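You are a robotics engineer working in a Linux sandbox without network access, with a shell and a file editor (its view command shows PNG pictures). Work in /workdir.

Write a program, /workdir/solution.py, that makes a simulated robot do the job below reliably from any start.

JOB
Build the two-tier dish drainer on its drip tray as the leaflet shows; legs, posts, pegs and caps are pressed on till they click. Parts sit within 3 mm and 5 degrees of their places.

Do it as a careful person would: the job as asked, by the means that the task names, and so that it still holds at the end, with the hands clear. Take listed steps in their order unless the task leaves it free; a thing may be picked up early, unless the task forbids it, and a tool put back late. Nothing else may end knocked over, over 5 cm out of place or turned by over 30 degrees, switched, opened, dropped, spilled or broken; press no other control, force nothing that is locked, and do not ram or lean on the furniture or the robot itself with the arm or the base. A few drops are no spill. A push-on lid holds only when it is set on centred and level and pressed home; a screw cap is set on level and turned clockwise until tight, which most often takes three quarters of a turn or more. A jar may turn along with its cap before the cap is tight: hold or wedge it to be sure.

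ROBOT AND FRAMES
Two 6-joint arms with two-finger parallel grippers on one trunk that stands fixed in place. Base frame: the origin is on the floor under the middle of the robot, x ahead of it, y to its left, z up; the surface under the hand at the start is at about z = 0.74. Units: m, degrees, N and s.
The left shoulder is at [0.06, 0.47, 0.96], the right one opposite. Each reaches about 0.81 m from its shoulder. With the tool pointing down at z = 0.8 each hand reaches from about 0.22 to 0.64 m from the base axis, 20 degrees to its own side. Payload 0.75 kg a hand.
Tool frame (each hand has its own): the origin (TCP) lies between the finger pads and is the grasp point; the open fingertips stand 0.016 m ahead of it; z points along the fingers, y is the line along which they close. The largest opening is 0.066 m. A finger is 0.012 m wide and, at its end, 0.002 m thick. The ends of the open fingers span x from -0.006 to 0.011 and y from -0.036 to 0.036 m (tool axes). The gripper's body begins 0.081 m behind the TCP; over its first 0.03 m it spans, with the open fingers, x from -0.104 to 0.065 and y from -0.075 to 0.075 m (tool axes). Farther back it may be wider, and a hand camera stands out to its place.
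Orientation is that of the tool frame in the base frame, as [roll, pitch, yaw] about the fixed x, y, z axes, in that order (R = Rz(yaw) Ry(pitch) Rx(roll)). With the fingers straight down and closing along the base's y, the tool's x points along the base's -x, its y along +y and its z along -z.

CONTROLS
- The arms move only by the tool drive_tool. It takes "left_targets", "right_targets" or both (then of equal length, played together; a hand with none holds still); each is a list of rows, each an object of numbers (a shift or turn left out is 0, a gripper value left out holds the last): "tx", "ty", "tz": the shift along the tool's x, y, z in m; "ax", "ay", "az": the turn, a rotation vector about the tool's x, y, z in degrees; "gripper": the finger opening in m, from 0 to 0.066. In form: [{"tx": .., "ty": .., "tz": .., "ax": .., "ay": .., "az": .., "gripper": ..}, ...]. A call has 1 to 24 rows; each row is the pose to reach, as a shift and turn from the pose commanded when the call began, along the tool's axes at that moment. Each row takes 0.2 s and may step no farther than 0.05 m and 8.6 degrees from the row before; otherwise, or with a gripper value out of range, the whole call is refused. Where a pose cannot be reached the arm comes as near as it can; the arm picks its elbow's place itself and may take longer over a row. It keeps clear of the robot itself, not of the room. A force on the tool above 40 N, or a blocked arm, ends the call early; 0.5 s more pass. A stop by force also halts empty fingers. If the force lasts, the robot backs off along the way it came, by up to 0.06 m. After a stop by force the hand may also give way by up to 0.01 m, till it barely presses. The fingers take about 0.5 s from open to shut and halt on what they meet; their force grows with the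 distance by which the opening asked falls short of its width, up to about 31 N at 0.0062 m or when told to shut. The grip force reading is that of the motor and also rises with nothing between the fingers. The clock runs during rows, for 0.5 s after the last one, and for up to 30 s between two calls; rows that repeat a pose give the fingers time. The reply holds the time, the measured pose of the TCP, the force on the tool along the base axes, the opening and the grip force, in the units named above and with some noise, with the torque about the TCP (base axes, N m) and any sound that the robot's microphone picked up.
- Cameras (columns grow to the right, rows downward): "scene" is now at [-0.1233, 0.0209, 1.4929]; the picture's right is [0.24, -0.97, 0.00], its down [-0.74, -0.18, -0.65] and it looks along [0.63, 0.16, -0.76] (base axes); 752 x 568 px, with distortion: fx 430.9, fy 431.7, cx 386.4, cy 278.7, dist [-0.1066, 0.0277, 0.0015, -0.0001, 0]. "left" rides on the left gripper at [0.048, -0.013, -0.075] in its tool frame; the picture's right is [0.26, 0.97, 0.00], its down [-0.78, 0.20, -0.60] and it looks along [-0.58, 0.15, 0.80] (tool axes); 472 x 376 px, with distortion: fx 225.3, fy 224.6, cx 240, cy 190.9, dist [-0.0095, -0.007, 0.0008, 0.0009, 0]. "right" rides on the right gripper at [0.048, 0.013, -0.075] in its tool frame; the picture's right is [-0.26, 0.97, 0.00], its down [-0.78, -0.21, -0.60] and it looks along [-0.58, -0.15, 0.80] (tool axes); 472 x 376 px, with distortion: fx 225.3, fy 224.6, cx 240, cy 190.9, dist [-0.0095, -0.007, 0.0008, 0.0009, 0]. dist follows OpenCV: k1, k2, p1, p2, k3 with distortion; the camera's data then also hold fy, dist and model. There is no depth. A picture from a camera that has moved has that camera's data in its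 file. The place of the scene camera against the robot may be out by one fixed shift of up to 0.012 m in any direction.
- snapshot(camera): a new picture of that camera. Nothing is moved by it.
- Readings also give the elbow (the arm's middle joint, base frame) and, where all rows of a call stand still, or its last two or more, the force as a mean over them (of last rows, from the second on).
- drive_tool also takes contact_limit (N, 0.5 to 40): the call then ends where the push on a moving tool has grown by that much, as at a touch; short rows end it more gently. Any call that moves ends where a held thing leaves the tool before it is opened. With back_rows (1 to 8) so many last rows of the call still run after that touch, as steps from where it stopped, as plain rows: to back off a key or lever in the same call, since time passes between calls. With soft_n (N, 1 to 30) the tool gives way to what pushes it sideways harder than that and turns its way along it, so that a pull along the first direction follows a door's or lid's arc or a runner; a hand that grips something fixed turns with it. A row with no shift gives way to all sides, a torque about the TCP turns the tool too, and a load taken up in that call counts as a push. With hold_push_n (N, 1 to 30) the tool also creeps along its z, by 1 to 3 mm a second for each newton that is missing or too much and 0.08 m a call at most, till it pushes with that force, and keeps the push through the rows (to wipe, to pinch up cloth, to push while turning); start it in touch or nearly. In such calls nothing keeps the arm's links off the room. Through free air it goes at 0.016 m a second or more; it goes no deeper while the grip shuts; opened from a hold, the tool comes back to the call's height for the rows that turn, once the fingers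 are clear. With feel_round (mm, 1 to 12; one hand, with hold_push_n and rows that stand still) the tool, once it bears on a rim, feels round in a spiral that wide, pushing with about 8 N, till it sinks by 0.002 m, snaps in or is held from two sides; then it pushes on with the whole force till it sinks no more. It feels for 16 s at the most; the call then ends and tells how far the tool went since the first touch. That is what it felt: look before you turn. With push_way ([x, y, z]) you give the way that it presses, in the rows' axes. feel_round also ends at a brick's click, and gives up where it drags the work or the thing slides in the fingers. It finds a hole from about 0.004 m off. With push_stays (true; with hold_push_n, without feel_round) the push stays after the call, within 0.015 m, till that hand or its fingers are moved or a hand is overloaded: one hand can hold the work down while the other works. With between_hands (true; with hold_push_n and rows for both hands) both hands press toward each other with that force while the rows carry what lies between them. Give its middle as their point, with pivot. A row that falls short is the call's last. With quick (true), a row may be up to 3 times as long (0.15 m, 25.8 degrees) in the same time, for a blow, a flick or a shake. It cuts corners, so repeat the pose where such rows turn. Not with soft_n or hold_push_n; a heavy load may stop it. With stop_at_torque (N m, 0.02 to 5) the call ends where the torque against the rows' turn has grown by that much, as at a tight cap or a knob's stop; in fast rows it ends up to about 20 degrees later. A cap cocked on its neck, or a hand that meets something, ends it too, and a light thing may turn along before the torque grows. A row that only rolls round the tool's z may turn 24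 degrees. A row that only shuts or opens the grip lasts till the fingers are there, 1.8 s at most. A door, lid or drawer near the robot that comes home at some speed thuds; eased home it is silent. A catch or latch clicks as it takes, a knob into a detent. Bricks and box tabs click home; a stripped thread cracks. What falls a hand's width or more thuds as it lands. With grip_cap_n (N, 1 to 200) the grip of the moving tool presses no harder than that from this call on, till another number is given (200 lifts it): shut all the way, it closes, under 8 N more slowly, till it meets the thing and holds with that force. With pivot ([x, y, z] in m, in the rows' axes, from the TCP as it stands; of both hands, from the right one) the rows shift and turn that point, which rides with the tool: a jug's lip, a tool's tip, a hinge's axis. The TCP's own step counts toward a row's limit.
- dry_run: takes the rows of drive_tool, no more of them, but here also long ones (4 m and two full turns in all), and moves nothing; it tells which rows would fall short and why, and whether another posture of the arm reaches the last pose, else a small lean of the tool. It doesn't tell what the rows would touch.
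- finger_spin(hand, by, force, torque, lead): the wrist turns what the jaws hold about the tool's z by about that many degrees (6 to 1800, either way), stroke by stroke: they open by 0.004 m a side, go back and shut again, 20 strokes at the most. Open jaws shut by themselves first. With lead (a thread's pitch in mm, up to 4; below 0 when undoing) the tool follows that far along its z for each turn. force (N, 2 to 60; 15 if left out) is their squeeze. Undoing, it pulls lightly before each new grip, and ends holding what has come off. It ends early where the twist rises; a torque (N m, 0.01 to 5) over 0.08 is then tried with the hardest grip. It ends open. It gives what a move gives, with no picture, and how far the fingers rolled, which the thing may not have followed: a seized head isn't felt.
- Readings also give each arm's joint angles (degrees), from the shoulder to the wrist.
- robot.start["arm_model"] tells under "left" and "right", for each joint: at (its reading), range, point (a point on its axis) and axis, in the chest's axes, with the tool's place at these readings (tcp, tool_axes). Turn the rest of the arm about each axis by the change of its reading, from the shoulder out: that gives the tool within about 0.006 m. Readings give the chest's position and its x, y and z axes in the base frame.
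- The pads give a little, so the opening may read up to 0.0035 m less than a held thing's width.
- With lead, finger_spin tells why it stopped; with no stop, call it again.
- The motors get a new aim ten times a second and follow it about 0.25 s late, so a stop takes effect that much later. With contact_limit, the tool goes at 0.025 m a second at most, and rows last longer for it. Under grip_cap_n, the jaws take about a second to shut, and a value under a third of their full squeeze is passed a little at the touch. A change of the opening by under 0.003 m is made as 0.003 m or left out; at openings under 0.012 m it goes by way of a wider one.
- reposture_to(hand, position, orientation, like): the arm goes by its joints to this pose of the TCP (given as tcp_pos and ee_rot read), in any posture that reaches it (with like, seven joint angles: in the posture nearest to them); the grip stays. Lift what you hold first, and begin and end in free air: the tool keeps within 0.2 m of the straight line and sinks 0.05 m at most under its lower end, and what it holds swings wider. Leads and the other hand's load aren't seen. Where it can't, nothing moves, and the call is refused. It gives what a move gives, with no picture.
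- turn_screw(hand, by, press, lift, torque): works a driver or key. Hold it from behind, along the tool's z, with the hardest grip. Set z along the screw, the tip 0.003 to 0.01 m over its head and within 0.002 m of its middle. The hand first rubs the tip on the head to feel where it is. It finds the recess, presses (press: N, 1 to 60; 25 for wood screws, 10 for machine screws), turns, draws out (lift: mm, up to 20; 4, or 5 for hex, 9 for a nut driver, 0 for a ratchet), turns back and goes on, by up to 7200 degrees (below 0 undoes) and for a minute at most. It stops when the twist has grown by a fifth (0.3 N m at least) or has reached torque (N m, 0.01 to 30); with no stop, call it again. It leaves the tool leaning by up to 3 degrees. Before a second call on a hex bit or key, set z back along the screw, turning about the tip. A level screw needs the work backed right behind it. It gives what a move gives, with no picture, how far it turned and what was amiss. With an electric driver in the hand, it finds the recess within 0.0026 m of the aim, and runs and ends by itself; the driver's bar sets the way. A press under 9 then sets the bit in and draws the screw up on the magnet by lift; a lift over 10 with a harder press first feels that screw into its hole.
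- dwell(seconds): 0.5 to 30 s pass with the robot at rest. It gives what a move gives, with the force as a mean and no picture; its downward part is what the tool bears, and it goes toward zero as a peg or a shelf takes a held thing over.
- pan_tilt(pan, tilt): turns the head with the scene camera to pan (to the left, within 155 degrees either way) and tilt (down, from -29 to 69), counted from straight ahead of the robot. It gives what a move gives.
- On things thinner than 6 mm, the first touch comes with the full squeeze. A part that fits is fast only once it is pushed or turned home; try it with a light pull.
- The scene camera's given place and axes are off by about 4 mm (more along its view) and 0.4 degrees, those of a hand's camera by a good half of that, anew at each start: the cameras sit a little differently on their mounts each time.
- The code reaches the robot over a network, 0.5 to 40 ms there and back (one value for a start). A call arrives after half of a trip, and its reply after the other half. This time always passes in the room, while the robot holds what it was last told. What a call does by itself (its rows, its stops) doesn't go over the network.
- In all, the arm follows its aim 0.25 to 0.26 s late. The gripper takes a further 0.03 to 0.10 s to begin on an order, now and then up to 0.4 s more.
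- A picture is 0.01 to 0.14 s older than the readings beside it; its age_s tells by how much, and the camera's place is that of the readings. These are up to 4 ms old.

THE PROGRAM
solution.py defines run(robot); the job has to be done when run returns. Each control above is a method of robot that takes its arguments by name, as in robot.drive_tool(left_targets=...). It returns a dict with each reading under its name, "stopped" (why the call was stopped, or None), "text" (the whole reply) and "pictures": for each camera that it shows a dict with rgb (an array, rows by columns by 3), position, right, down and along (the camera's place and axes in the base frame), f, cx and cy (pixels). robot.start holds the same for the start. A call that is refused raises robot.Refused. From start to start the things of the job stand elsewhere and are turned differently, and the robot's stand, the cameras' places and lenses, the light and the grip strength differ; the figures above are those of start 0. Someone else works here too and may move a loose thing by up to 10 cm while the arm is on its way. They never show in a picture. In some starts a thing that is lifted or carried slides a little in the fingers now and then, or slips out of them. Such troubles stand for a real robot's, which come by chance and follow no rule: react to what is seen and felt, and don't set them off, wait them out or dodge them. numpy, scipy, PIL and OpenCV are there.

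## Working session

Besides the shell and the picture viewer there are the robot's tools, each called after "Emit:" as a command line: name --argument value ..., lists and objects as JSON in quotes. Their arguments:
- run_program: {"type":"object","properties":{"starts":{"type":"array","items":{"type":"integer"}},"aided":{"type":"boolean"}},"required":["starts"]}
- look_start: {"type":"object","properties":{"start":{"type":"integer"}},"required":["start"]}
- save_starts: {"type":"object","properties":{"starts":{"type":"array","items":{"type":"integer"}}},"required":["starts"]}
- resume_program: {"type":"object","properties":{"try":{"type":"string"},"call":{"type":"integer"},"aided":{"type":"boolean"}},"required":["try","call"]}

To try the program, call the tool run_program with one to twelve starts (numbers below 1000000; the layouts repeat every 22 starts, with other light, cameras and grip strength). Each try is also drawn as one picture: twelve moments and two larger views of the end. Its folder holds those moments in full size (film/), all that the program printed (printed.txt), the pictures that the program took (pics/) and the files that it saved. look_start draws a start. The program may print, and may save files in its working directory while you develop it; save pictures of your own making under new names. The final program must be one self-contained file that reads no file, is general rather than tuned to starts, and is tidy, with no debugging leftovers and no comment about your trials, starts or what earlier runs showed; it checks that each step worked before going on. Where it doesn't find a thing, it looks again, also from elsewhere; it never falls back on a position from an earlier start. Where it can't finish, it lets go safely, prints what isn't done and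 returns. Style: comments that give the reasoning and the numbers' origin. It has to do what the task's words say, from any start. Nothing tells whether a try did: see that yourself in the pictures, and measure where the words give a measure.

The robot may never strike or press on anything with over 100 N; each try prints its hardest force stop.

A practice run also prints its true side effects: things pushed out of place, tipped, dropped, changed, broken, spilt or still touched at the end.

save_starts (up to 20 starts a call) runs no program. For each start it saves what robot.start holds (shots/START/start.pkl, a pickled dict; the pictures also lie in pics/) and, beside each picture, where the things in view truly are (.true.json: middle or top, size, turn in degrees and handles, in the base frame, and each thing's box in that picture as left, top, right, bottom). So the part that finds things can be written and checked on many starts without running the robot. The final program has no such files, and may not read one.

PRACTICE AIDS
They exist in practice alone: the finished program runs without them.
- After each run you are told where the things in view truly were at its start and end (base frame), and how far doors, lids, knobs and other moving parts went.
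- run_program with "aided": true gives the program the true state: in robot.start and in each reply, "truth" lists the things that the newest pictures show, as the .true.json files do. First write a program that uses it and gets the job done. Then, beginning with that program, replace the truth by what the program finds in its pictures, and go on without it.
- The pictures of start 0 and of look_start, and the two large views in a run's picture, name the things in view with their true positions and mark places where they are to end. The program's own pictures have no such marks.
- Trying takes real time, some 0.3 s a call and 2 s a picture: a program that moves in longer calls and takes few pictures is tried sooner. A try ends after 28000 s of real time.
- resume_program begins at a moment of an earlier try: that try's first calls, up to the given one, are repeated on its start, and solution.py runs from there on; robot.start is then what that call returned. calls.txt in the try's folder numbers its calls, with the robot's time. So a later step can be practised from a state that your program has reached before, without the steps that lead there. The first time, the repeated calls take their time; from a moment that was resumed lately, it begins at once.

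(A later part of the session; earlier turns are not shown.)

```bash
cd /workdir; cat src/e_calibration.py src/f_world.py src/g_grasps.py src/i_plans.py
```

```text
# ---------------------------------------------------------------- calibration

VIEWS = 7   # so many pictures of the tray bring an arm's errors down to about 1 mm and 0.2 degrees


class Calibration:
    """A Kalman filter on all that the readings get wrong, fed with pictures of the tray.

    The tray is large, rigid and within reach of both arms, so it serves as the target that ties
    both hand cameras and the scene camera together. The deviations are those the robot's
    description gives; most of the hands' 2 to 6 degrees are constant offsets of the joints.
    """

    def __init__(self, arms):
        arm = np.r_[2, 1, 1, 3, 2, 2, [2.5 * MM] * 3, [0.3 * DEG] * 3, 6 * MM, 5 * MM, 3 * MM]
        head = np.r_[4 * MM, 4 * MM, 6 * MM, [0.4 * DEG] * 3, [6 * MM] * 3]
        self.sizes = np.r_[arm, arm, head, 0.03, 0.03, 5]
        self.values, self.spread = np.zeros(len(self.sizes)), np.diag(self.sizes ** 2)
        arms[0].errors, arms[1].errors, self.head, self.place = np.split(self.values, [15, 30, 39])
        arms[0].views = arms[1].views = 0

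    @property
    def tray(self):
        return pose((*self.place[:2], TABLE), turn("z", self.place[2]))

    def loosen_tray(self, shift, degrees):
        self.spread[-3:, -3:] += np.diag([shift, shift, degrees]) ** 2

    def scene_camera(self, given):
        return shifted(given @ from_six(self.head[:6]), self.head[6:])

    def slope(self, function):
        """A pose that depends on the unknowns, and how it moves (in its own axes) with each of them."""
        T, moved = function(), []
        for i, size in enumerate(self.sizes):
            self.values[i] += 1e-3 * size
            moved.append(function())
            self.values[i] -= 1e-3 * size
        return T, to_six(inv(T) @ np.array(moved)).T / (1e-3 * self.sizes)

    def expect(self, camera, play):
        """The tray as `camera()` should see it, its slope, and the covariance of the whole guess."""
        T, slope = self.slope(lambda: inv(camera()) @ self.tray)
        return T, slope, slope @ self.spread @ slope.T + play

    def play(self, tool):
        """What constant offsets leave unexplained, about the tool and in the tray's axes."""
        return spread_of(0.7 * MM, 0.17, inv(self.tray) @ tool)

    def surprise(self, camera, play, fit, update=False):
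        """Chi-square of a fit of the tray against the filter; with `update` the filter takes it in."""
        before = self.values.copy()
        weight = fit.known @ np.linalg.inv(np.eye(6) + play @ fit.known)
        for _ in range(3):
            T, slope = self.slope(lambda: inv(camera()) @ self.tray)
            miss = to_six(inv(T) @ fit.pose) + slope @ (self.values - before)
            trust = weight @ np.linalg.inv(np.eye(6) + slope @ self.spread @ slope.T @ weight)
            gain = self.spread @ slope.T @ trust
            self.values[:] = before + gain @ miss
        if update:
            self.spread = self.spread - gain @ slope @ self.spread
            self.spread = (self.spread + self.spread.T) / 2
        else:
            self.values[:] = before
        return miss @ trust @ miss
# ---------------------------------------------------------------- what is in the way

FAR = 0.05   # distances beyond this are not worked out
EDGE = 0.24  # the table's front edge
# The robot's own platform and the arms' bases, with the 0.01 m more by which it keeps clear of itself.
ROBOT = Shape(boxes=[((-300, -620, 700), (178, 620, 841))],
              rounds=[(60, y, [(0, 833), (90, 833), (90, 990), (0, 990)]) for y in (470, -470)])
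SKINS = {kind: skin([shape.corners], max(0.012, 0.1 * shape.high[0])) for kind, shape in SHAPES.items()}


class Thing:
    """A part of the kit. While it is held, `pose` is counted from the tool."""

    def __init__(self, kind, T, lead=0.0):
        self.kind, self.shape, self.pose = kind, SHAPES[kind], T
        self.lead = lead   # the evidence so far that it lies this way round, and not end for end

    @property
    def middle(self):
        return apply(self.pose, (self.shape.low + self.shape.high) / 2)


def needed(points):
    """The gap that points of the hand need: the tips are placed best, the body least well."""
    return np.interp(points[:, 2], (-0.1, 0.0), (8 * MM, 1.5 * MM))


def hand_points(opening, coarse):
    fingers = np.vstack(both_fingers(FINGER_SKIN[::4] if coarse else FINGER_SKIN, opening))
    points = np.vstack([fingers, BODY_SKIN])
    return points, needed(points)


class World:
    """The table, the robot, these things and whatever else stands about (`clutter`)."""

    def __init__(self, things, clutter=None):
        self.things, self.clutter = list(things), clutter

    def without(self, thing):
        return World([t for t in self.things if t is not thing], self.clutter)

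    def plus(self, things):
        return World(self.things + list(things), self.clutter)

    def distance(self, points, far=FAR):
        """How far these points are from everything but the table, up to `far`."""
        gap = np.minimum(np.full(len(points), far), far if self.clutter is None else self.clutter.distance(points))
        x, y, z = points.T.copy()
        for shape, T in [(ROBOT, np.eye(4))] + [(t.shape, t.pose) for t in self.things]:
            corners = apply(T, grid(*zip(shape.low, shape.high)))
            low, high = corners.min(0) - far, corners.max(0) + far
            near = np.flatnonzero((x > low[0]) & (x < high[0]) & (y > low[1]) & (y < high[1]) & (z > low[2]) & (z < high[2]))
            if not len(near):
                continue
            local = apply(inv(T), points[near])
            # Only points nearer to the shape's box than to anything so far can matter.
            matter = np.maximum(shape.low - local, local - shape.high).max(1) < gap[near]
            near, local = near[matter], local[matter]
            for i in range(0, len(near), 4000):
                gap[near[i:i + 4000]] = np.minimum(gap[near[i:i + 4000]], shape.distance(local[i:i + 4000]))
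        return gap

    def slack(self, arm, q, opening, load=None, coarse=False, table=True):
        """For each posture, how much more room hand, forearm and load have than they need, up to 0.024 m."""
        elbow, wrist, tool = chain(q)
        points, need = hand_points(opening, coarse)
        if load is not None:
            points = np.vstack([points, apply(load.pose, SKINS[load.kind])])
            need = np.r_[need, np.zeros(len(points) - len(need))]
        # The forearm counts as the line along its underside, with 0.025 m to either side.
        forearm = np.linspace(elbow, wrist, 12, axis=1)[:, 4:] + arm.origin - 0.02 * UP
        points = np.concatenate([apply(shifted(tool, arm.origin), points), forearm], 1)
        need = np.r_[need, np.full(8, 0.025)]
        gap = np.hstack([self.distance(some.reshape(-1, 3), far).reshape(len(q), -1)
                         for some, far in ((points[:, :-8], 0.032), (points[:, -8:], FAR))]) - need
        return (np.minimum(gap, points[..., 2] - TABLE - need) if table else gap).min(1)


def cheapest(costs, check, rounds=300):
    """Cheapest way from node 0 to node 1; costs are guesses until `check(i, j)` gives the true ones."""
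    costs, checked = costs.copy(), set()
    for _ in range(rounds):
        total, before = dijkstra(np.where(np.isfinite(costs), costs + 1e-9, 0), indices=0, return_predecessors=True)
        if not np.isfinite(total[1]):
            break
        way = [1]
        while way[0] != 0:
            way.insert(0, before[way[0]])
        for step in zip(way, way[1:]):
            if step not in checked:
                checked.add(step)
                guess, costs[step] = costs[step], check(*step)
                if costs[step] > guess + 1e-9:
                    break
        else:
            return way
    return None


def route(arm, world, start, goal, opening, spare, strays):
    """Waypoints in joint space to the goal, with room to spare; less near ends that have less.

    The waypoints tried lie above the ends and between them, with so many random `strays` round those.
    """
    ends = np.array([start, goal])
    tools = arm.tool_at(ends)
    middle = ends.mean(0)
    nodes = [ends] + [arm.joints(shifted(tools, rise * UP)) for rise in (0.04, 0.09, 0.16)]
    for back in (8, 18, 32):   # raising the shoulder lifts the hand; bending the elbow draws it in
        nodes += [np.vstack([ends, middle]) + (0, -back, fold, 0, 0, 0) for fold in (0, 0.8 * back)]
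    nodes = np.vstack(nodes + [[(q[0], -10, 100, 0, 70, q[5]) for q in (*ends, middle)]])
    random = np.random.default_rng(arm.looks)
    scatter = random.normal(size=(strays, 6)) * random.uniform(2, 14, (strays, 1)) * (1, 0.7, 1, 2, 1.3, 2.5)
    nodes = np.vstack([nodes, random.choice(np.vstack([nodes] + [ends] * 5), strays) + scatter])
    nodes = nodes[(np.arange(len(nodes)) < 2) | (arm.room(nodes) > 0)]
    slack = world.slack(arm, nodes, opening, arm.load, coarse=True)
    levers = np.array([0.6, 0.6, 0.5, 0.33, 0.33, 0.33]) * DEG

    def wanted(q):
        away = np.abs((q[:, None] - ends) * levers).max(2)
        return np.minimum(spare, (slack[:2] - 2 * MM + 0.2 * away).min(1))

    def check(i, j):
        q = np.linspace(nodes[i], nodes[j], int(apart[i, j] / 0.015) + 3)[1:-1]
        if not (world.slack(arm, q, opening, arm.load, coarse=True) >= wanted(q)).all():
            return np.inf
        # A load is kept over the table, away from its edge.
        overhang = np.clip((EDGE + 0.08 - arm.tool_at(q)[:, 0, 3]) / 0.02, 0, 10).mean()
        return apart[i, j] * (1 + overhang * (arm.load is not None))

    nodes = np.vstack([ends, nodes[2:][slack[2:] >= wanted(nodes[2:])]])
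    apart = length((nodes[:, None] - nodes) * levers) + 0.03
    # Among many waypoints only neighbours are joined.
    near = apart <= np.sort(apart, 1)[:, min(len(nodes) - 1, 15 if strays else 99), None]
    way = cheapest(np.where(near | near.T, apart, np.inf), check)
    return None if way is None else nodes[way[1:]]
# ---------------------------------------------------------------- grasps

PAD = np.array([4.7, 0, 10]) * MM   # the middle of a fingertip's pad, in the tool's frame
CLEAR = 8 * MM                      # the fingers open this much wider than what they take
HOVER = 0.035                       # grasps and seats are approached from this far above


class Grasps:
    """The ways to hold one kind of part, from rows (point, yaw, lean, how far out on the pads, width, cost).

    poses[k, v]: the tool in the part's frame. The variants v of a grasp k are the same thing
    to the part, by its symmetry, so one may be used to pick it and another to put it down.
    """

    def __init__(self, kind, rows, spins):
        points, yaws, leans, outs, widths, costs = (np.array(column, float) for column in zip(*rows))
        # A positive lean lowers the side of the hand that the camera is on.
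        poses = pose(points * MM, turn("z", yaws) @ turn("y", -leans) @ DOWN) @ pose(-PAD - outs[:, None] * MM * UP)
        hands = (hand_points(width * MM + CLEAR, False) for width in widths)
        clear = np.array([(SHAPES[kind].distance(apply(T, hand)) > need - 1 * MM).all()
                          for T, (hand, need) in zip(poses, hands)])
        self.spins = pose(R=turn("z", spins))
        self.poses = self.spins @ poses[clear, None]
        self.widths, self.costs, self.firm = widths[clear] * MM, costs[clear], outs[clear] == 0
        self.leans, self.points = leans[clear], points[clear]


def round_grasps(kind, heights, width):
    """Across the axis at these heights (mm), from any side and at any lean.

    Held by the very tips, a part can be had from a little farther off and nearer the table.
    """
    leans = [0, 12, 24, 32, 38, 42, 45, 48, 52, 58, 66, 78, 90]
    leans += [180 - lean for lean in leans[5:-1]]
    return Grasps(kind, [((0, 0, height), 0, side * lean, out, width, 0.3 * i + (min(lean, 90) / 60) ** 2 + 0.4 * out)
                         for i, height in enumerate(heights) for lean in leans for side in {1, -1 if lean else 1}
                         for out in ((0, 3.5) if side > 0 or lean > 60 else (0,))], np.arange(0, 360, 10))


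def tier_grasps(kind):
    """Pinching a wall, rib or stud, with any lean in its plane; the nearer the middle, the better.

    Beyond 40 degrees the camera gets so low that the tier's wall hides the drainer from it.
    """
    holds = [((WALL_X, 0, 18), 90, 3.2), ((0, WALL_Y, 18), 0, 3.2)]
    if kind == "plate tier":
        holds += [((x, 0, 15), 90, 2.9) for x in (0, 22, 44, 66, 88)]
    else:
        holds += [((0, 0, 15.5), yaw, 8.8) for yaw in range(0, 180, 20)] + [((PEG_PITCH, 0, 15.5), 90, 8.8)]
    return Grasps(kind, [(point, yaw + flip, lean, 0, width,
                          length(np.array(point[:2])) / 30 + (lean / 50) ** 2 + max(lean - 40, 0) / 5)
                         for point, yaw, width in holds for flip in (0, 180)
                         for lean in (-36, -24, -12, 0, 12, 24, 32, 40, 46, 54)], np.array([0, 180]))


GRASPS = {kind: round_grasps(kind, heights, width) for kind, heights, width in (
    ("leg", [19], 20.7), ("post", [75, 50], 20.7), ("peg", [30], 20.2), ("cap", [10.5], 24.1), ("cup", [72, 45], 54.4))}
GRASPS.update({kind: tier_grasps(kind) for kind in ("plate tier", "glass tier")})


def over_table(tools, openings):
    """How much more room the hand has over the table than it needs."""
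    up, room = tools[:, 2, :3], []
    for corners, apart in ((np.vstack(FINGER), openings / 2), (np.vstack(BODY), 0)):
        lowest = up[:, ::2] @ corners[:, ::2].T - np.abs(up[:, 1:2] * corners[:, 1]) - needed(corners)
        room.append(lowest.min(1) - np.abs(up[:, 1]) * apart)
    return np.minimum(*room) + tools[:, 2, 3] - TABLE


def rate(arm, world, tools, widths, pressing=False, give=0):
    """The cost of closing or opening the fingers at these tool poses; infinite where it cannot be done.

    Without a world, only the table and the arm's reach count. A plan is made without `give` and
    carried out with it, since a close look shifts things by a millimetre or two.
    """
    openings = np.broadcast_to(np.minimum(widths + CLEAR, WIDE), len(tools))
    least = 12 * (over_table(tools, openings) + give * 3 * MM)   # the table's height is well known
    costs, chosen = np.full(len(tools), np.inf), np.nonzero(least > 0)[0]
    q = arm.joints(shifted(tools[chosen], np.array([0, 0.4, 1.1])[:, None, None] * HOVER * UP))
    room = arm.room(q, give).min(0)
    if pressing:   # the shoulder's aim must be able to go on beyond the seat
        room = np.minimum(room, JOINT_HIGH[1] - 3 + give - q[0, :, 1] + arm.errors[1])
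    chosen, q, room = chosen[room > 0], q[:, room > 0], room[room > 0]
    least = np.minimum(least[chosen], 0.02)
    for opening, postures in itertools.product(np.unique(openings), q if world else ()):
        left = (least > 0) & (openings[chosen] == opening)
        if left.any():
            slack = world.slack(arm, postures[left], opening, table=False) + give * 2 * MM
            least[left] = np.minimum(least[left], slack)
    costs[chosen] = np.where(least > 0, 4 / (room + 1) + 6 * MM / (np.abs(least) + 1.5 * MM), np.inf)
    return costs


def options(arm, world, kind, T, pressing=False):
    """Costs [grasp, variant] of holding a part of this kind that is at pose T."""
    grasps = GRASPS[kind]
    shape = grasps.poses.shape[:2]
    if length(T[:2, 3] - arm.origin[:2]) > 0.76 + SHAPES[kind].high.max():
        return np.full(shape, np.inf)
    costs = rate(arm, world, (T @ grasps.poses).reshape(-1, 4, 4), np.repeat(grasps.widths, shape[1]), pressing)
    return np.where(grasps.firm[:, None] | (not pressing), costs.reshape(shape), np.inf)
# ---------------------------------------------------------------- planning

def seats(points, z):
    return [pose(np.array([x, y, z]) * MM) for x, y in points]


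RACK = CORNERS + (RACK_X, 0)
LOWER_Z = STUD_SEAT + LEG_RISE
UPPER_Z = LOWER_Z + TIER_RISE + POST_RISE
# The leaflet's steps 2 to 8, each with its seats in the tray's frame.
STEPS = {
    "leg": seats(RACK, STUD_SEAT), "plate tier": seats([(RACK_X, 0)], LOWER_Z), "cup": seats([(RING_X, 0)], TRAY_FLOOR),
    "post": seats(RACK, LOWER_Z + TIER_RISE), "glass tier": seats([(RACK_X, 0)], UPPER_Z),
    "peg": seats([(RACK_X + k * PEG_PITCH, 0) for k in (-1, 0, 1)], UPPER_Z + PEG_SEAT),
    "cap": seats(RACK, UPPER_Z + TIER_RISE + 0.8),
}
PRESSED = ("leg", "post", "peg", "cap")
ENTRY = 12.6 * MM   # spigots, and the cup's ring, rise this far over their seats
AWKWARD = 3.8   # a grasp that costs this much has a millimetre or a few degrees to spare
REGRASP = 6.0   # what it costs to put a part down and take it anew, against about 3 for a fair grasp


def holds(arms, world, kind, T, pressing=False):
    """The cost of each hold (an arm with a grasp) on a part at T."""
    return np.concatenate([options(arm, world, kind, T, pressing).min(1) for arm in arms])


def free_places(world, kind):
    """[(cost, pose)] for resting a part on the open table; the more room round it, the cheaper."""
    ways = np.concatenate(attitudes(kind, 30 if is_round(kind) else 15)[:1 if kind in ("cap", "cup") else 2])
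    pitch, least = (0.05, 0.025) if is_round(kind) else (0.03, 0.01)
    spots = grid(np.arange(0.28, 0.65, pitch), np.arange(-0.6, 0.61, pitch), [0])
    places = []
    for R in ways:
        T = shifted(at_rest(kind, R), spots)
        points = apply(T, SKINS[kind][::1 if is_round(kind) else 3])
        flat = points.reshape(-1, 3)
        room = (world.distance(flat) * world.clutter.over_wood(flat)).reshape(points.shape[:2]).min(1)
        # A standing post falls over easily.
        places += [(0.04 / r + 3 * (kind == "post" and R[2, 2] > 0.9), P) for r, P in zip(room, T) if r > least]
    return places


class Transfer:
    """Finds the ways to bring a loose thing somewhere else, if need be by way of places on the table."""

    def __init__(self, arms, world, thing):
        self.arms, self.world, self.thing, self.grasps = arms, world.without(thing), thing, GRASPS[thing.kind]
        self.own = np.concatenate([self.grasps.costs + arm.mishaps[thing.kind] for arm in arms])
        self.first = self.own + holds(arms, self.world, thing.kind, thing.pose)

    def hold(self, h):
        return self.arms[h // len(self.grasps.costs)], h % len(self.grasps.costs)

    def aside(self, future, helps=lambda thing: True):
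        """One move to a place where the thing `helps` and is easy to take again in the `future` world, or None."""
        kind, own = self.thing.kind, np.tile(self.grasps.costs - self.grasps.costs.min(), len(self.arms))
        both = self.world.plus(t for t in future.without(self.thing).things if t not in self.world.things)
        rated = []
        for cost, T in free_places(both, kind) if np.isfinite(self.first.min()) else ():
            rough = holds(self.arms, None, kind, T)
            cost += length(T[:2, 3] - self.thing.pose[:2, 3]) + (self.first + rough).min() + (own + rough).min()
            rated.append((cost, T))
        for _, T in sorted(rated, key=lambda r: r[0])[:20]:
            costs = self.first + holds(self.arms, self.world, kind, T)
            if np.isfinite(costs.min()) and (own + holds(self.arms, both, kind, T)).min() < AWKWARD - 0.5:
                if helps(Thing(kind, T)):
                    return [(*self.hold(np.argmin(costs)), T)]
        return None

    def twist(self):
        """(arm, two tool poses in the thing's frame) that turn a lying thing toward a hand, or None.

        Far out the hand has to lean outward, and cannot take what lies across its way. Wide jaws
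        that close askew turn the thing some way, and the hand then turns it on by 25 degrees.
        """
        thing, best = self.thing, (np.inf, None)
        if abs(thing.pose[2, 2]) > 0.5:
            return None
        grasps = inv(pose(thing.middle)) @ thing.pose @ self.grasps.poses.reshape(-1, 4, 4)
        for arm, side, skew in itertools.product(self.arms, (1, -1), (20, 30, 40, 50, 60)):
            first, second = (pose(thing.middle, turn("z", side * by)) @ grasps for by in (skew, skew + 25))
            costs = rate(arm, self.world.plus([thing]), first, WIDE) + rate(arm, self.world, second, WIDE) + skew / 15
            if np.isfinite(costs.min()):   # best if it can then be taken; else the more it points to the arm, the better
                after = second[0] @ inv(self.grasps.poses[0, 0])
                across = abs(wrap(heading(after[:3, 2]) - heading(thing.middle - arm.origin), 180))
                costs += min(holds(self.arms, self.world, thing.kind, after).min(), 12 + across / 10)
            i = np.argmin(costs)
            if costs[i] < best[0]:
                best = costs[i], (arm, inv(thing.pose) @ np.array([first[i], second[i]]))
        return best[1]

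    def way(self, last):
        """[(arm, grasp, place)] to end in a hold with the costs `last`, or None; place None is the goal."""
        kind, count = self.thing.kind, len(self.first)
        if not np.isfinite(self.first.min() + last.min()):
            return None
        if (self.first + last).min() < self.first.min() + last.min() + REGRASP:
            return [(*self.hold(np.argmin(self.first + last)), None)]
        places = free_places(self.world, kind)
        rough = np.array([holds(self.arms, None, kind, T) for _, T in places]).reshape(-1, count)
        near = np.array([cost + length(T[:2, 3] - self.thing.pose[:2, 3]) for cost, T in places])
        # Nodes: start, goal, the holds as first taken, the holds as taken again, the places.
        first, again, rest = np.s_[2:2 + count], np.s_[2 + count:2 + 2 * count], np.s_[2 + 2 * count:]
        costs = np.full((2 + 2 * count + len(places),) * 2, np.inf)
        costs[0, first], costs[first, 1], costs[again, 1] = self.first, last, last
        costs[first, rest] = costs[again, rest] = rough.T + near + REGRASP
        costs[rest, again] = rough + self.own

        def check(i, j):
            if min(i, j) < 2:
                return costs[i, j]
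            h, n = (min(i, j) - 2) % count, max(i, j) - 2 - 2 * count
            arm, k = self.hold(h)
            tools = places[n][1] @ self.grasps.poses[k]
            return costs[i, j] - rough[n, h] + rate(arm, self.world, tools, self.grasps.widths[k]).min()

        nodes = cheapest(costs, check) or []
        return [(*self.hold((h - 2) % count), None if n == 1 else places[n - 2 - 2 * count][1])
                for h, n in zip(nodes[1::2], nodes[2::2])]
```

```bash
cd /workdir; cat src/h_search.py; cat src/j_eyes.py | head -c 13000
```

```text
# ---------------------------------------------------------------- finding things by colour

BOARD = 8 * MM   # the posts come standing on a board this thick
STANDING = ("post", "cap", "cup")   # how the parts come; legs and pegs come lying
FLOORS = {"tray": TRAY_FLOOR * MM, "plate tier": 20 * MM, "glass tier": 5 * MM}   # where a fallen part lies
DIP = {"peg": 4.5, "cup": -2.4}   # degrees by which a tapered part's axis sinks when it lies


def ramp(x, zero, one):
    return np.clip((x - zero) / (one - zero), 0, 1)


def colours(view):
    """How much each pixel looks like each kind of thing (0 to 1).

    Colours count as logarithms of ratios to the wooden table's, which takes out the camera's
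    cast and the light's strength. Against it, red and blue are at (-0.12, 0.21) in greys, at
    (-0.26, 0.29) in the blue parts and at (-0.4, 0.12) in the green table; a paler camera shrinks all alike.
    """
    rgb = cv2.GaussianBlur(view.rgb.astype(np.float32), (0, 0), 0.5) + 12
    r, g, b = np.moveaxis(rgb, 2, 0)
    warm = (r > 1.05 * g) & (r < 1.35 * g) & (b < 0.88 * g) & (b > 0.6 * g) & (g > 80)
    ratio = np.log(rgb / (np.median(rgb[warm], 0) if warm.mean() > 0.02 else np.float32([198, 171, 136])))
    red, light, blue = ratio[..., 0] - ratio[..., 1], ratio[..., 1], ratio[..., 2] - ratio[..., 1]
    teal = ramp(red + blue, -0.2, -0.5) * ramp(red, -0.1, -0.3)
    bluish = ramp(red + 0.72 * blue, 0.01, -0.035) * ramp(blue + 0.4 * red, 0.05, 0.12)
    grey = ramp(blue, 0.06, 0.15) * ramp(red, -0.32, -0.22) * ramp(red, 0.15, 0.0)
    warm = ramp(np.abs(blue), 0.13, 0.08) * ramp(red, -0.12, -0.07) * ramp(red, 0.4, 0.3)
    paint = {"peg": ramp(blue, -0.15, -0.42) * ramp(red, 0.35, 0.2), "cap": teal, "post": bluish * (1 - teal),
             "leg": ramp(light, -0.15, -0.6) * np.maximum(grey, ramp(light, -0.8, -1.1)) * (1 - teal) * (1 - 0.6 * bluish),
             "tray": grey, "glass tier": grey * ramp(light, -0.5, -0.1),
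             "wood": warm * ramp(light, -1.3, -1.0),
             "green": ramp(np.abs(red + 0.4), 0.2, 0.15) * ramp(blue, 0.22, 0.17) * ramp(light, -0.8, -0.6)}
    paint["cup"], paint["plate tier"] = paint["cap"], paint["post"]
    for kind in ("plate tier", "glass tier"):   # the table shows between the slats
        paint[kind] = cv2.morphologyEx(paint[kind], cv2.MORPH_CLOSE, np.ones((7, 7), np.uint8))
    return paint


def is_round(kind):
    return not len(SHAPES[kind].boxes)


def at_rest(kind, R, floor=TABLE):
    """The pose with this orientation that stands on the floor, with its middle over the origin."""
    shape = SHAPES[kind]
    middle = R @ (shape.low + shape.high) / 2
    return pose((-middle[0], -middle[1], floor - (shape.corners @ R[2]).min()), R)


def attitudes(kind, step=15):
    """The ways in which a part can rest, the usual one first; each with its yaws, `step` degrees apart."""
    if not is_round(kind):
        return [turn("z", np.arange(0, 180, step))]
    standing, lying = np.eye(3)[None], turn("z", np.arange(0, 360, step)) @ turn("y", 90 + DIP.get(kind, 0))
    return [standing, lying] if kind in STANDING else [lying, standing]


def reversed_of(thing):
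    """The same outline, end for end."""
    R = turn("z", 180) @ thing.pose[:3, :3]
    return Thing(thing.kind, pose(thing.middle - R @ (thing.shape.low + thing.shape.high) / 2, R))


def about(thing_pose, point, shift, degrees):
    """Covariance, in a thing's own axes, of deviations (mm) along the outer axes about an outer point."""
    return spread_of(np.multiply(shift, MM), degrees, inv(thing_pose) @ pose(point))


def blockers(view, things):
    return [(t.shape, inv(view.pose) @ t.pose) for t in things
            if angle(t.middle - view.pose[:3, 3], view.pose[:3, 2]) < 75 or not is_round(t.kind)]


def silhouette(view, thing, margin=0):
    """(window of the picture, share of each pixel in it that the thing covers); drawn three times as fine."""
    T = inv(view.pose) @ thing.pose
    pieces = [view.project(apply(T, piece)) for piece in
              (thing.shape.pieces if is_round(thing.kind) else [thing.shape.corners])]
    size = view.free.shape[::-1]
    low = np.clip(np.vstack(pieces).min(0) - margin - 1, 0, np.subtract(size, 1)).astype(int)
    high = np.clip(np.vstack(pieces).max(0) + margin + 2, low + 1, size).astype(int)
    fine = np.zeros(3 * (high - low)[::-1], np.uint8)
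    for piece in pieces:
        cv2.fillConvexPoly(fine, cv2.convexHull(np.clip(3 * (piece - low) + 1, -9000, 9000).round().astype(np.int32)), 255)
    cover = cv2.resize(fine, tuple(high - low), interpolation=cv2.INTER_AREA).astype(np.float32) / 255
    return np.s_[low[1]:high[1], low[0]:high[0]], cover


def covered(view, things, margin):
    """The pixels that these things may cover."""
    mask = np.zeros(view.free.shape, np.uint8)
    for thing in things:
        if apply(inv(view.pose), thing.middle)[2] > 0.02:
            window, cover = silhouette(view, thing)
            mask[window] |= cover > 0.3
    return cv2.dilate(mask, np.ones((2 * margin + 1,) * 2, np.uint8)) > 0


def stencil(view, thing):
    """Weights that give the mean inside a thing's outline less the mean on a band round it."""
    band = max(2, int(view.focal[0] * 6 * MM / length(thing.middle - view.pose[:3, 3])))
    window, inside = silhouette(view, thing, band + 1)
    ring = cv2.dilate(inside, np.ones((2 * band + 1,) * 2, np.uint8)) - inside
    return window, inside / max(inside.sum(), 1), ring / max(ring.sum(), 1)


class Search:
    """Looks for parts in one picture: by colour and outline first, then by their edges."""

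    def __init__(self, view):
        self.view, self.paint = view, colours(view)

    def likeness(self, thing, hidden):
        """(share in sight, its colour inside less that round it, share of table round it)."""
        window, inside, ring = stencil(self.view, thing)
        seen, paint = ~hidden[window] & (self.view.free[window] > 0), self.paint[thing.kind][window]
        table = np.maximum(self.paint["wood"][window], 0.6 * self.paint["green"][window])
        inside, ring = inside * seen, ring * seen
        mean = lambda values, weights: (values * weights).sum() / (weights.sum() + 1e-3)
        return inside.sum(), mean(paint, inside) - mean(paint, ring), mean(table, ring)

    def patches(self, kind, hidden, floor, allowed):
        """For each patch of this kind's colour and each attitude: (attitude, thing that fits it best)."""
        view, shape = self.view, SHAPES[kind]
        paint = self.paint[kind] * ~hidden * view.free
        scale = view.focal[0] / max(1.3 * (view.pose[2, 3] - floor), 0.1)   # pixels per metre, roughly
        width, reach = scale * 2 * shape.high[1], int(scale * 0.4 * (shape.high - shape.low).max()) + 3
        blurred = cv2.GaussianBlur(paint, (0, 0), width / 3)
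        v, u = np.nonzero((blurred > 0.15) & (blurred == cv2.dilate(blurred, np.ones((int(width) | 1,) * 2, np.uint8))))
        # What is hidden speaks neither for nor much against a part.
        padded = cv2.copyMakeBorder(np.where(hidden | (view.free == 0), np.float32(0.3), paint), *[reach] * 4,
                                    cv2.BORDER_CONSTANT, value=0.3)

        def put(R, pixel):
            T = at_rest(kind, R, floor + BOARD * (kind == "post" and R[2, 2] > 0.9 and floor == TABLE))
            return Thing(kind, shifted(T, view.on_level(pixel, Thing(kind, T).middle[2])[0] * (1, 1, 0)))

        def matched(R, pixel):
            (rows, columns), inside, ring = stencil(view, put(R, pixel))
            scores = cv2.matchTemplate(padded[rows.start:rows.stop + 2 * reach, columns.start:columns.stop + 2 * reach],
                                       inside - ring, cv2.TM_CCORR)
            # The outline has to keep the patch's own pixel inside, or it would jump to a neighbour.
            u, v = pixel - (columns.start, rows.start)
            keeps = np.pad(inside, reach)[v:v + 2 * reach + 1, u:u + 2 * reach + 1][::-1, ::-1] > 0
            _, score, _, where = cv2.minMaxLoc(scores, keeps.astype(np.uint8))
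            return score, put(R, pixel + where - reach)

        peaks = [p for p in np.c_[u, v][np.argsort(-blurred[v, u])] if allowed(put(np.eye(3), p).middle)]
        return [(i, max((matched(R, peak) for R in yaws), key=lambda m: m[0])[1])
                for peak in peaks[:40] for i, yaws in enumerate(attitudes(kind))]

    def refit(self, thing, others, shift, yaw, rise=0.8):
        """(share of its edges found, thing) for one that may be off by so much (mm, degrees) or end for end."""
        view, hidden, fitted = self.view, covered(self.view, others, 1), []
        for way in [thing] + [reversed_of(thing)] * bool(thing.pose[2, 2] < 0.5 or thing.kind == "tray"):
            spread = about(way.pose, way.middle, (shift, shift, rise), (0.5, 0.5, yaw))
            fit = view.fit([(way.shape, np.eye(4))], inv(view.pose) @ way.pose, spread, blockers(view, others))
            seen = Thing(way.kind, view.pose @ fit.pose)
            fitted.append((fit.share + 2 * self.likeness(seen, hidden)[1] + way.lead, fit.share, seen))
        score, share, seen = max(fitted, key=lambda f: f[0])
        seen.lead = score - min(f[0] for f in fitted)
        return share, seen

    def misses(self, thing, others):
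        """Whether the thing's place is in sight and does not show it."""
        seen, colour, _ = self.likeness(thing, covered(self.view, others, 1))
        return seen > 0.6 and colour < 0.2

    def candidates(self, kind, count, known, doubted, support):
        """[(score, thing)] for parts of this kind that rest on the table (support None), the tray or a tier."""
        floor = TABLE if support is None else support.pose[2, 3] + FLOORS[support.kind]
        above = [t for t in known if support is None or (t is not support and t.middle[2] > floor)]
        hidden = covered(self.view, above, 1)

        def allowed(point):
            if support is None:
                return EDGE - 0.02 < point[0] < 0.93 and abs(point[1]) < 0.8
            return (np.abs(apply(inv(support.pose), point)) < support.shape.high)[:2].all()

        def merit(thing, attitude):
            seen, colour, table = self.likeness(thing, hidden)
            # Posts and tiers may stand before anything; small things before a leaflet are its drawings.
            fits = ramp(table, 0.25, 0.6) if support is None and kind in ("leg", "cap", "peg") else 1
            doubts = sum(t.kind == kind and length(t.middle - thing.middle) < 0.012 for t in doubted)
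            # From one side a standing part looks much like one that lies pointing away: the usual way wins.
            return colour * fits * ramp(seen, 0, 0.4) - 0.2 * attitude - 0.25 * doubts

        rated = [(merit(thing, i), i, thing) for i, thing in self.patches(kind, hidden, floor, allowed)]
        tried, fitted = [], []
        for score, attitude, thing in sorted(rated, key=lambda r: -r[0]):
            if score > 0.1 and len(tried) < 2 * count + 2 and all(length(thing.middle - t) > 0.008 for t in tried):
                tried.append(thing.middle)
                share, thing = self.refit(thing, above, 3 if is_round(kind) else 9, 6)
                # The studs and shadows of a support lend edges, and nothing lies inside another thing.
                sunk = World(known).distance(apply(thing.pose, SKINS[kind])).min() < -4 * MM
                fitted.append((merit(thing, attitude) + share - 0.1 * (support is not None) - 0.2 * sunk, thing))
        return fitted

    def find(self, kind, count, known, doubted=(), supports=()):
        """Up to `count` parts of this kind besides the known things, on the table or on these supports."""
        fitted = [c for support in (None, *supports) for c in self.candidates(kind, count, known, doubted, support)]
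        found = []
        for score, thing in sorted(fitted, key=lambda f: -f[0]):
            # True parts score 1 to 1.6, other things up to 0.8.
            if score > 0.87 and len(found) < count and self.likeness(thing, covered(self.view, found, 0))[0] > 0.6:
                found.append(Thing(kind, thing.pose))
        return found


class Clutter:
    """All else on the table (leaflets, towel, other kits), from one picture of the scene camera.

    The picture has no depth. Wherever it does not show the table, a column is taken to stand,
    as high as the picture allows; 0.34 m at most, which is over the leaflets' tops.
    """
    CELL, LOW, SIZE = 0.008, np.array([0.2, -0.9, TABLE]), (90, 226, 50)

    def __init__(self, search, things):
        view, paint = search.view, search.paint
        explained = covered(view, things, 2) | (view.free == 0)
        odd = (np.maximum(paint["wood"], paint["green"]) < 0.4) & ~explained
        # Blurred rims and the seam between the tables drop out; a leaflet's drawings are filled in.
        odd = ndimage.binary_closing(ndimage.binary_opening(odd, np.ones((5, 5))), np.ones((13, 13)))
        cells = self.LOW + self.CELL * np.moveaxis(np.indices(self.SIZE), 0, -1)
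        u, v = np.moveaxis(view.project(apply(inv(view.pose), cells.reshape(-1, 3))), -1, 0)

        def at(picture):
            return ndimage.map_coordinates(np.uint8(picture), [v, u], order=0).reshape(self.SIZE) > 0

        on_table = cells[..., 0, 0] > EDGE + 0.02
        heights = np.cumprod(at(odd | explained), 2).sum(2) * self.CELL * at(odd)[..., 0] * on_table
        # A leaflet goes on behind a cup that hides its foot.
        heights = np.minimum(ndimage.grey_closing(heights, (1, 11)), 0.34)
        for post in things:
            if post.kind == "post":   # their board is the table's colour; it is 0.045 m wide, the posts 0.058 m apart
                heights = np.maximum(heights, BOARD * (length((cells[:, :, 0] - post.middle)[..., :2]) < 0.036))
        solid = cells[..., 2] - TABLE < 1.01 * heights[..., None]
        self.gaps = np.minimum(ndimage.distance_transform_edt(~solid) * self.CELL, FAR)
        self.bare = at((paint["wood"] > 0.4) | explained)[..., 0] & (cells[..., 0, 0] > EDGE)

    def distance(self, points):
        cells = np.maximum((points - self.LOW) / self.CELL, (-9, -9, 0)).T
        return ndimage.map_coordinates(self.gaps, cells, order=1, cval=FAR) - 1 * MM

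    def over_wood(self, points):
        return ndimage.map_coordinates(np.uint8(self.bare), ((points - self.LOW) / self.CELL).T[:2], order=0) > 0
# ---------------------------------------------------------------- looking and moving

class Eyes:
    """Keeps the calibration and the things' places up to date, and moves the arms among them."""

    def __init__(self, robot):
        self.robot, self.pan = robot, None
        self.arms = [Arm(robot, "left"), Arm(robot, "right")]
        self.clutter = None
        self.forget()

    def forget(self):
        self.calibration = Calibration(self.arms)
        self.loose = []
        self.doubted = []   # what a closer look did not bear out
        self.built = []     # these count from the tray

    @property
    def drainer(self):
        return [Thing(part.kind, self.calibration.tray @ part.pose) for part in self.built]

    @property
    def world(self):
        return World(self.loose + self.drainer, self.clutter)

    def missing(self, kind):
        held = [arm.load for arm in self.arms if arm.load is not None]
        return len(STEPS[kind]) - sum(t.kind == kind for t in self.loose + self.built + held)

    def travel(self, arm, goal, opening=None):
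        """Takes the arm to these joints, with the other one out of the way."""
        for other in self.arms:
            if other is not arm:
                self.park(other)
        self.drive(arm, goal, opening)

    def drive(self, arm, goal, opening=None):
        """The less room there is, the slower; a load is carried gently."""
        width = arm.opening if opening is None else max(opening, arm.opening)
        for (spare, pace), strays in itertools.product(((0.022, 1.0), (0.010, 0.5), (0.003, 0.25)), (0, 200)):
            way = route(arm, self.world, arm.q, goal, width, spare, strays)
            if way is not None:
                # The arm runs 0.25 s late and would cut corners, so it halts at each.
                return arm.follow(np.repeat(way, 2, 0)[:-1], opening, min(pace, 1 if arm.load is None else 0.4))
        raise Trouble(f"there is no way for the {arm.name} arm")

    def park(self, arm):
        """Out to the arm's own side, clear of the other arm and of the scene camera's view; a load stays over the table."""
        x, y, outward = (0.2, 0.66, 55) if arm.load is None else (0.4, 0.5, 5)
        goal = arm.joints(pose((x, y * arm.side, 1.05), turn("z", outward * arm.side) @ DOWN))
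        if np.abs(arm.q - goal).max() > 8:
            self.drive(arm, goal)

    def viewpoints(self, arm, targets, random):
        """Safe postures from which the hand camera sees one of these points each, from 0.19 to 0.36 m."""
        count, outward = len(targets), heading(targets - arm.origin)
        R = (turn("z", outward + random.uniform(-75, 75, count)) @ turn("y", random.uniform(-55, 5, count))
             @ DOWN @ turn("z", random.uniform(-140, 140, count)))
        # The camera aims with the part of its picture that lies beside the fingers.
        sight = arm.eye[:3, 3] + random.uniform(0.19, 0.36, (count, 1)) * unit((-0.35, 0.1 * arm.side, 1))
        q = arm.joints(pose(targets - (R @ sight[..., None])[..., 0], R))
        q = q[arm.room(q) > 8]
        return q[(self.world.slack(arm, q, WIDE, coarse=True) > 0.02) & (arm.tool_at(q)[:, 2, 3] > TABLE + 0.1)][:120]

    # ---- the drainer

    def fit_drainer(self, view, camera, play, in_the_way, tries=8):
        """Fits what is built so far to a picture; a fit that agrees with the calibration refines it."""
        expected, _, spread = self.calibration.expect(camera, play)
        fit = view.fit([(part.shape, part.pose) for part in self.built], expected, 2.25 * spread,
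                       blockers(view, in_the_way), tries)
        # Right fits find 0.6 to 0.8 of the edges, wrong ones about 0.2.
        fit.good = fit.share > 0.45 and fit.count > 60 and self.calibration.surprise(camera, play, fit) < 45
        if fit.good:
            self.calibration.surprise(camera, play, fit, update=True)
            view.pose = camera()
        return fit

    def see_drainer(self, arm, view):
        """The fit of the drainer in this hand's picture."""
        held = [] if arm.load is None else [Thing(arm.load.kind, arm.tool @ arm.load.pose)]
        return self.fit_drainer(view, lambda: arm.camera, self.calibration.play(arm.tool), self.loose + held,
                                40 if arm.views < 2 else 8)

    def calibrate(self, arm):
        """Looks at the tray from those postures that tell most about the arm's errors."""
        cal, random = self.calibration, np.random.default_rng(arm.looks)
        q = self.viewpoints(arm, apply(cal.tray, random.uniform(-1, 1, (1500, 3)) * (0.08, 0.03, 0)), random)
        slopes = [cal.slope(lambda: inv(arm.tool_at(r + arm.errors[:6]) @ arm.eye) @ cal.tray)[1] for r in q]
        plays = [cal.play(T) for T in arm.tool_at(q)]
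        failed, left = 0, list(range(len(q)))
        while arm.views < VIEWS:
            if failed == 3 or not left:
                self.forget()   # the tray has been moved, or an earlier fit was wrong
                raise Trouble(f"the {arm.name} camera does not find the tray")
            gains = np.array([np.linalg.slogdet(np.eye(6) + np.linalg.solve(plays[i], slopes[i] @ cal.spread @ slopes[i].T))[1]
                              for i in left])
            # Until one picture has been fitted the hand may be centimetres off, so it stays high.
            merit = gains - np.abs(q[left] - arm.q).max(1) / 200 if arm.views else arm.tool_at(q[left])[:, 2, 3]
            self.travel(arm, q[left.pop(np.argmax(merit))], WIDE)
            good = self.see_drainer(arm, arm.look()).good
            arm.views, failed = arm.views + good, failed + (not good)

    # ---- the table

    def scene(self, pan):
        """A picture of the scene camera, with the arms masked; the drainer is found in it anew."""
        if pan != self.pan:
            self.robot.pan_tilt(pan=pan, tilt=52)   # at this tilt it sees both edges of the table
            self.pan = pan
        view = View(self.robot.snapshot(camera="scene")["pictures"]["scene"])
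        given, cal = view.pose, self.calibration
        view.pose = cal.scene_camera(given)
        for arm in self.arms:
            for hull in arm.hulls():
                view.cover(apply(inv(view.pose), hull))

        def fitted():
            return self.fit_drainer(view, lambda: cal.scene_camera(given), spread_of(0.7 * MM, 0.15), self.loose)

        fit = fitted() if self.built else None
        if fit is None or not fit.good and fit.count > 200:
            tray = self.find_tray(view)
            if tray is not None:
                self.built = self.built or [Thing("tray", np.eye(4))]
                cal.place[:] = *tray[:2, 3], heading(tray[:3, 0])
                cal.loosen_tray(0.01, 2)
                fitted()
        return view

    def find_tray(self, view):
        """The tray's pose: bare by its colour, built upon by a wide search round where it stood."""
        if len(self.built) < 6:
            found = Search(view).find("tray", 1, [])
            return found[0].pose if found else None
        fit = view.fit([(part.shape, part.pose) for part in self.built], inv(view.pose) @ self.calibration.tray,
                       spread_of((0.04, 0.04, 0.001), (0.2, 0.2, 8)), tries=30)
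        return view.pose @ fit.pose if fit.share > 0.5 else None

    def take_stock(self, search):
        """Strikes out the loose things that a picture shows to be gone, and looks for all that are missing."""
        self.loose = [t for t in self.loose if not search.misses(t, self.world.without(t).things)]
        things = self.drainer
        # The large and gaudy things come first, so that no dark corner of theirs passes for a leg.
        for kind in ("plate tier", "glass tier", "cup", "post", "peg", "cap", "leg"):
            if self.missing(kind):
                supports = [t for t in things if t.kind in FLOORS and is_round(kind)]   # a part may have fallen on them
                self.loose += search.find(kind, self.missing(kind), self.loose + things, self.doubted, supports)

    def survey(self):
        """Looks the table over with the arms out of the way, turning the head if something is missing."""
        for arm in self.arms:
            self.park(arm)
        searches = []
        for pan in (0, 25, -25):
            search = Search(self.scene(pan))
            if self.built:
                searches.append(search)
                self.take_stock(search)
                if not any(map(self.missing, STEPS)):
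                    break
        if not searches:
            raise Trouble("the tray is not to be seen")
        if len(self.built) == 1:   # later the drainer hides too much
            self.clutter = Clutter(searches[0], self.loose + self.drainer)

    def search_closely(self, looks):
        """Looks for what is missing with the hand cameras, first where the scene camera cannot see."""
        if not any(map(self.missing, STEPS)):
            return
        spots = grid(np.arange(EDGE, 0.8, 0.02), np.arange(-0.7, 0.71, 0.02), [TABLE + 0.01])
        spots = spots[self.world.distance(spots) > 5 * MM]
        tops = [apply(t.pose, grid((-0.1, 0, 0.1), (-0.05, 0.05), [0.03])) for t in self.drainer if t.kind in FLOORS]
        spots = np.vstack([spots] + tops)

        def in_sight(view, camera):
            seen = view.shows(apply(inv(camera), spots))
            for t in self.world.things:
                seen[seen] = ~t.shape.hides(apply(inv(t.pose), camera[:3, 3]), apply(inv(t.pose), spots[seen]), 3 * MM)
            return seen

        view, choices = self.scene(0), []
        worth = np.where(in_sight(view, view.pose), 1.0, 30.0)
        worth[-sum(map(len, tops)):] = 30.0
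        for arm in self.arms:
            random = np.random.default_rng(arm.looks)
            arm.grip(WIDE)
            view = arm.look()
            for q in self.viewpoints(arm, random.choice(spots, 1500, p=worth / worth.sum()), random):
                camera = arm.tool_at(q) @ arm.eye
                choices.append((arm, q, in_sight(view, camera) & (length(spots - camera[:3, 3]) < 0.42)))
        for _ in range(looks):
            if not any(map(self.missing, STEPS)):
                break
            arm, q, seen = max(choices, key=lambda choice: worth @ choice[2])
            worth[seen] /= 10
            self.travel(arm, q)
            self.take_stock(Search(arm.look()))

    # ---- close looks

    def see_loose(self, arm, thing):
        """Finds a loose thing near where it is thought to be."""
        search = Search(arm.look())
        # A post may stand on its board or beside it, and a fallen part lies on ribs or slats.
        exact = thing.kind != "post" and apply(thing.pose, thing.shape.corners)[:, 2].min() < TABLE + 3 * MM
        share, seen = search.refit(thing, self.world.without(thing).things, 5, 8, 0.8 if exact else 4)
        # Right fits find 0.6 to 0.95 of the edges; a tier that is off by a slat finds half of them.
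        if share < (0.48 if is_round(thing.kind) else 0.58) or search.misses(seen, []):
            self.loose.remove(thing)
            self.doubted.append(thing)
            raise Trouble(f"the {thing.kind} is not where it was")
        thing.pose, thing.lead = seen.pose, seen.lead

    def see_load(self, arm, view):
        """Finds the held part, and tells whether it did; between flat pads it is far surer across them than along."""
        load, fits = arm.load, []
        for slip in (1, 4):
            spread = about(load.pose, PAD, (2 * slip, 0.7, 2 * slip), (1.2 * slip ** 0.5, 3 * slip, 1.2 * slip ** 0.5))
            fits.append(view.fit([(load.shape, np.eye(4))], inv(arm.eye) @ load.pose, spread))
            if fits[0].share > 0.6:
                break
        fit = max(fits, key=lambda f: f.share + 0.05 * (f is fits[0]))
        if fit.share > 0.35:
            load.pose = arm.eye @ fit.pose
        return fit.share > 0.35
```

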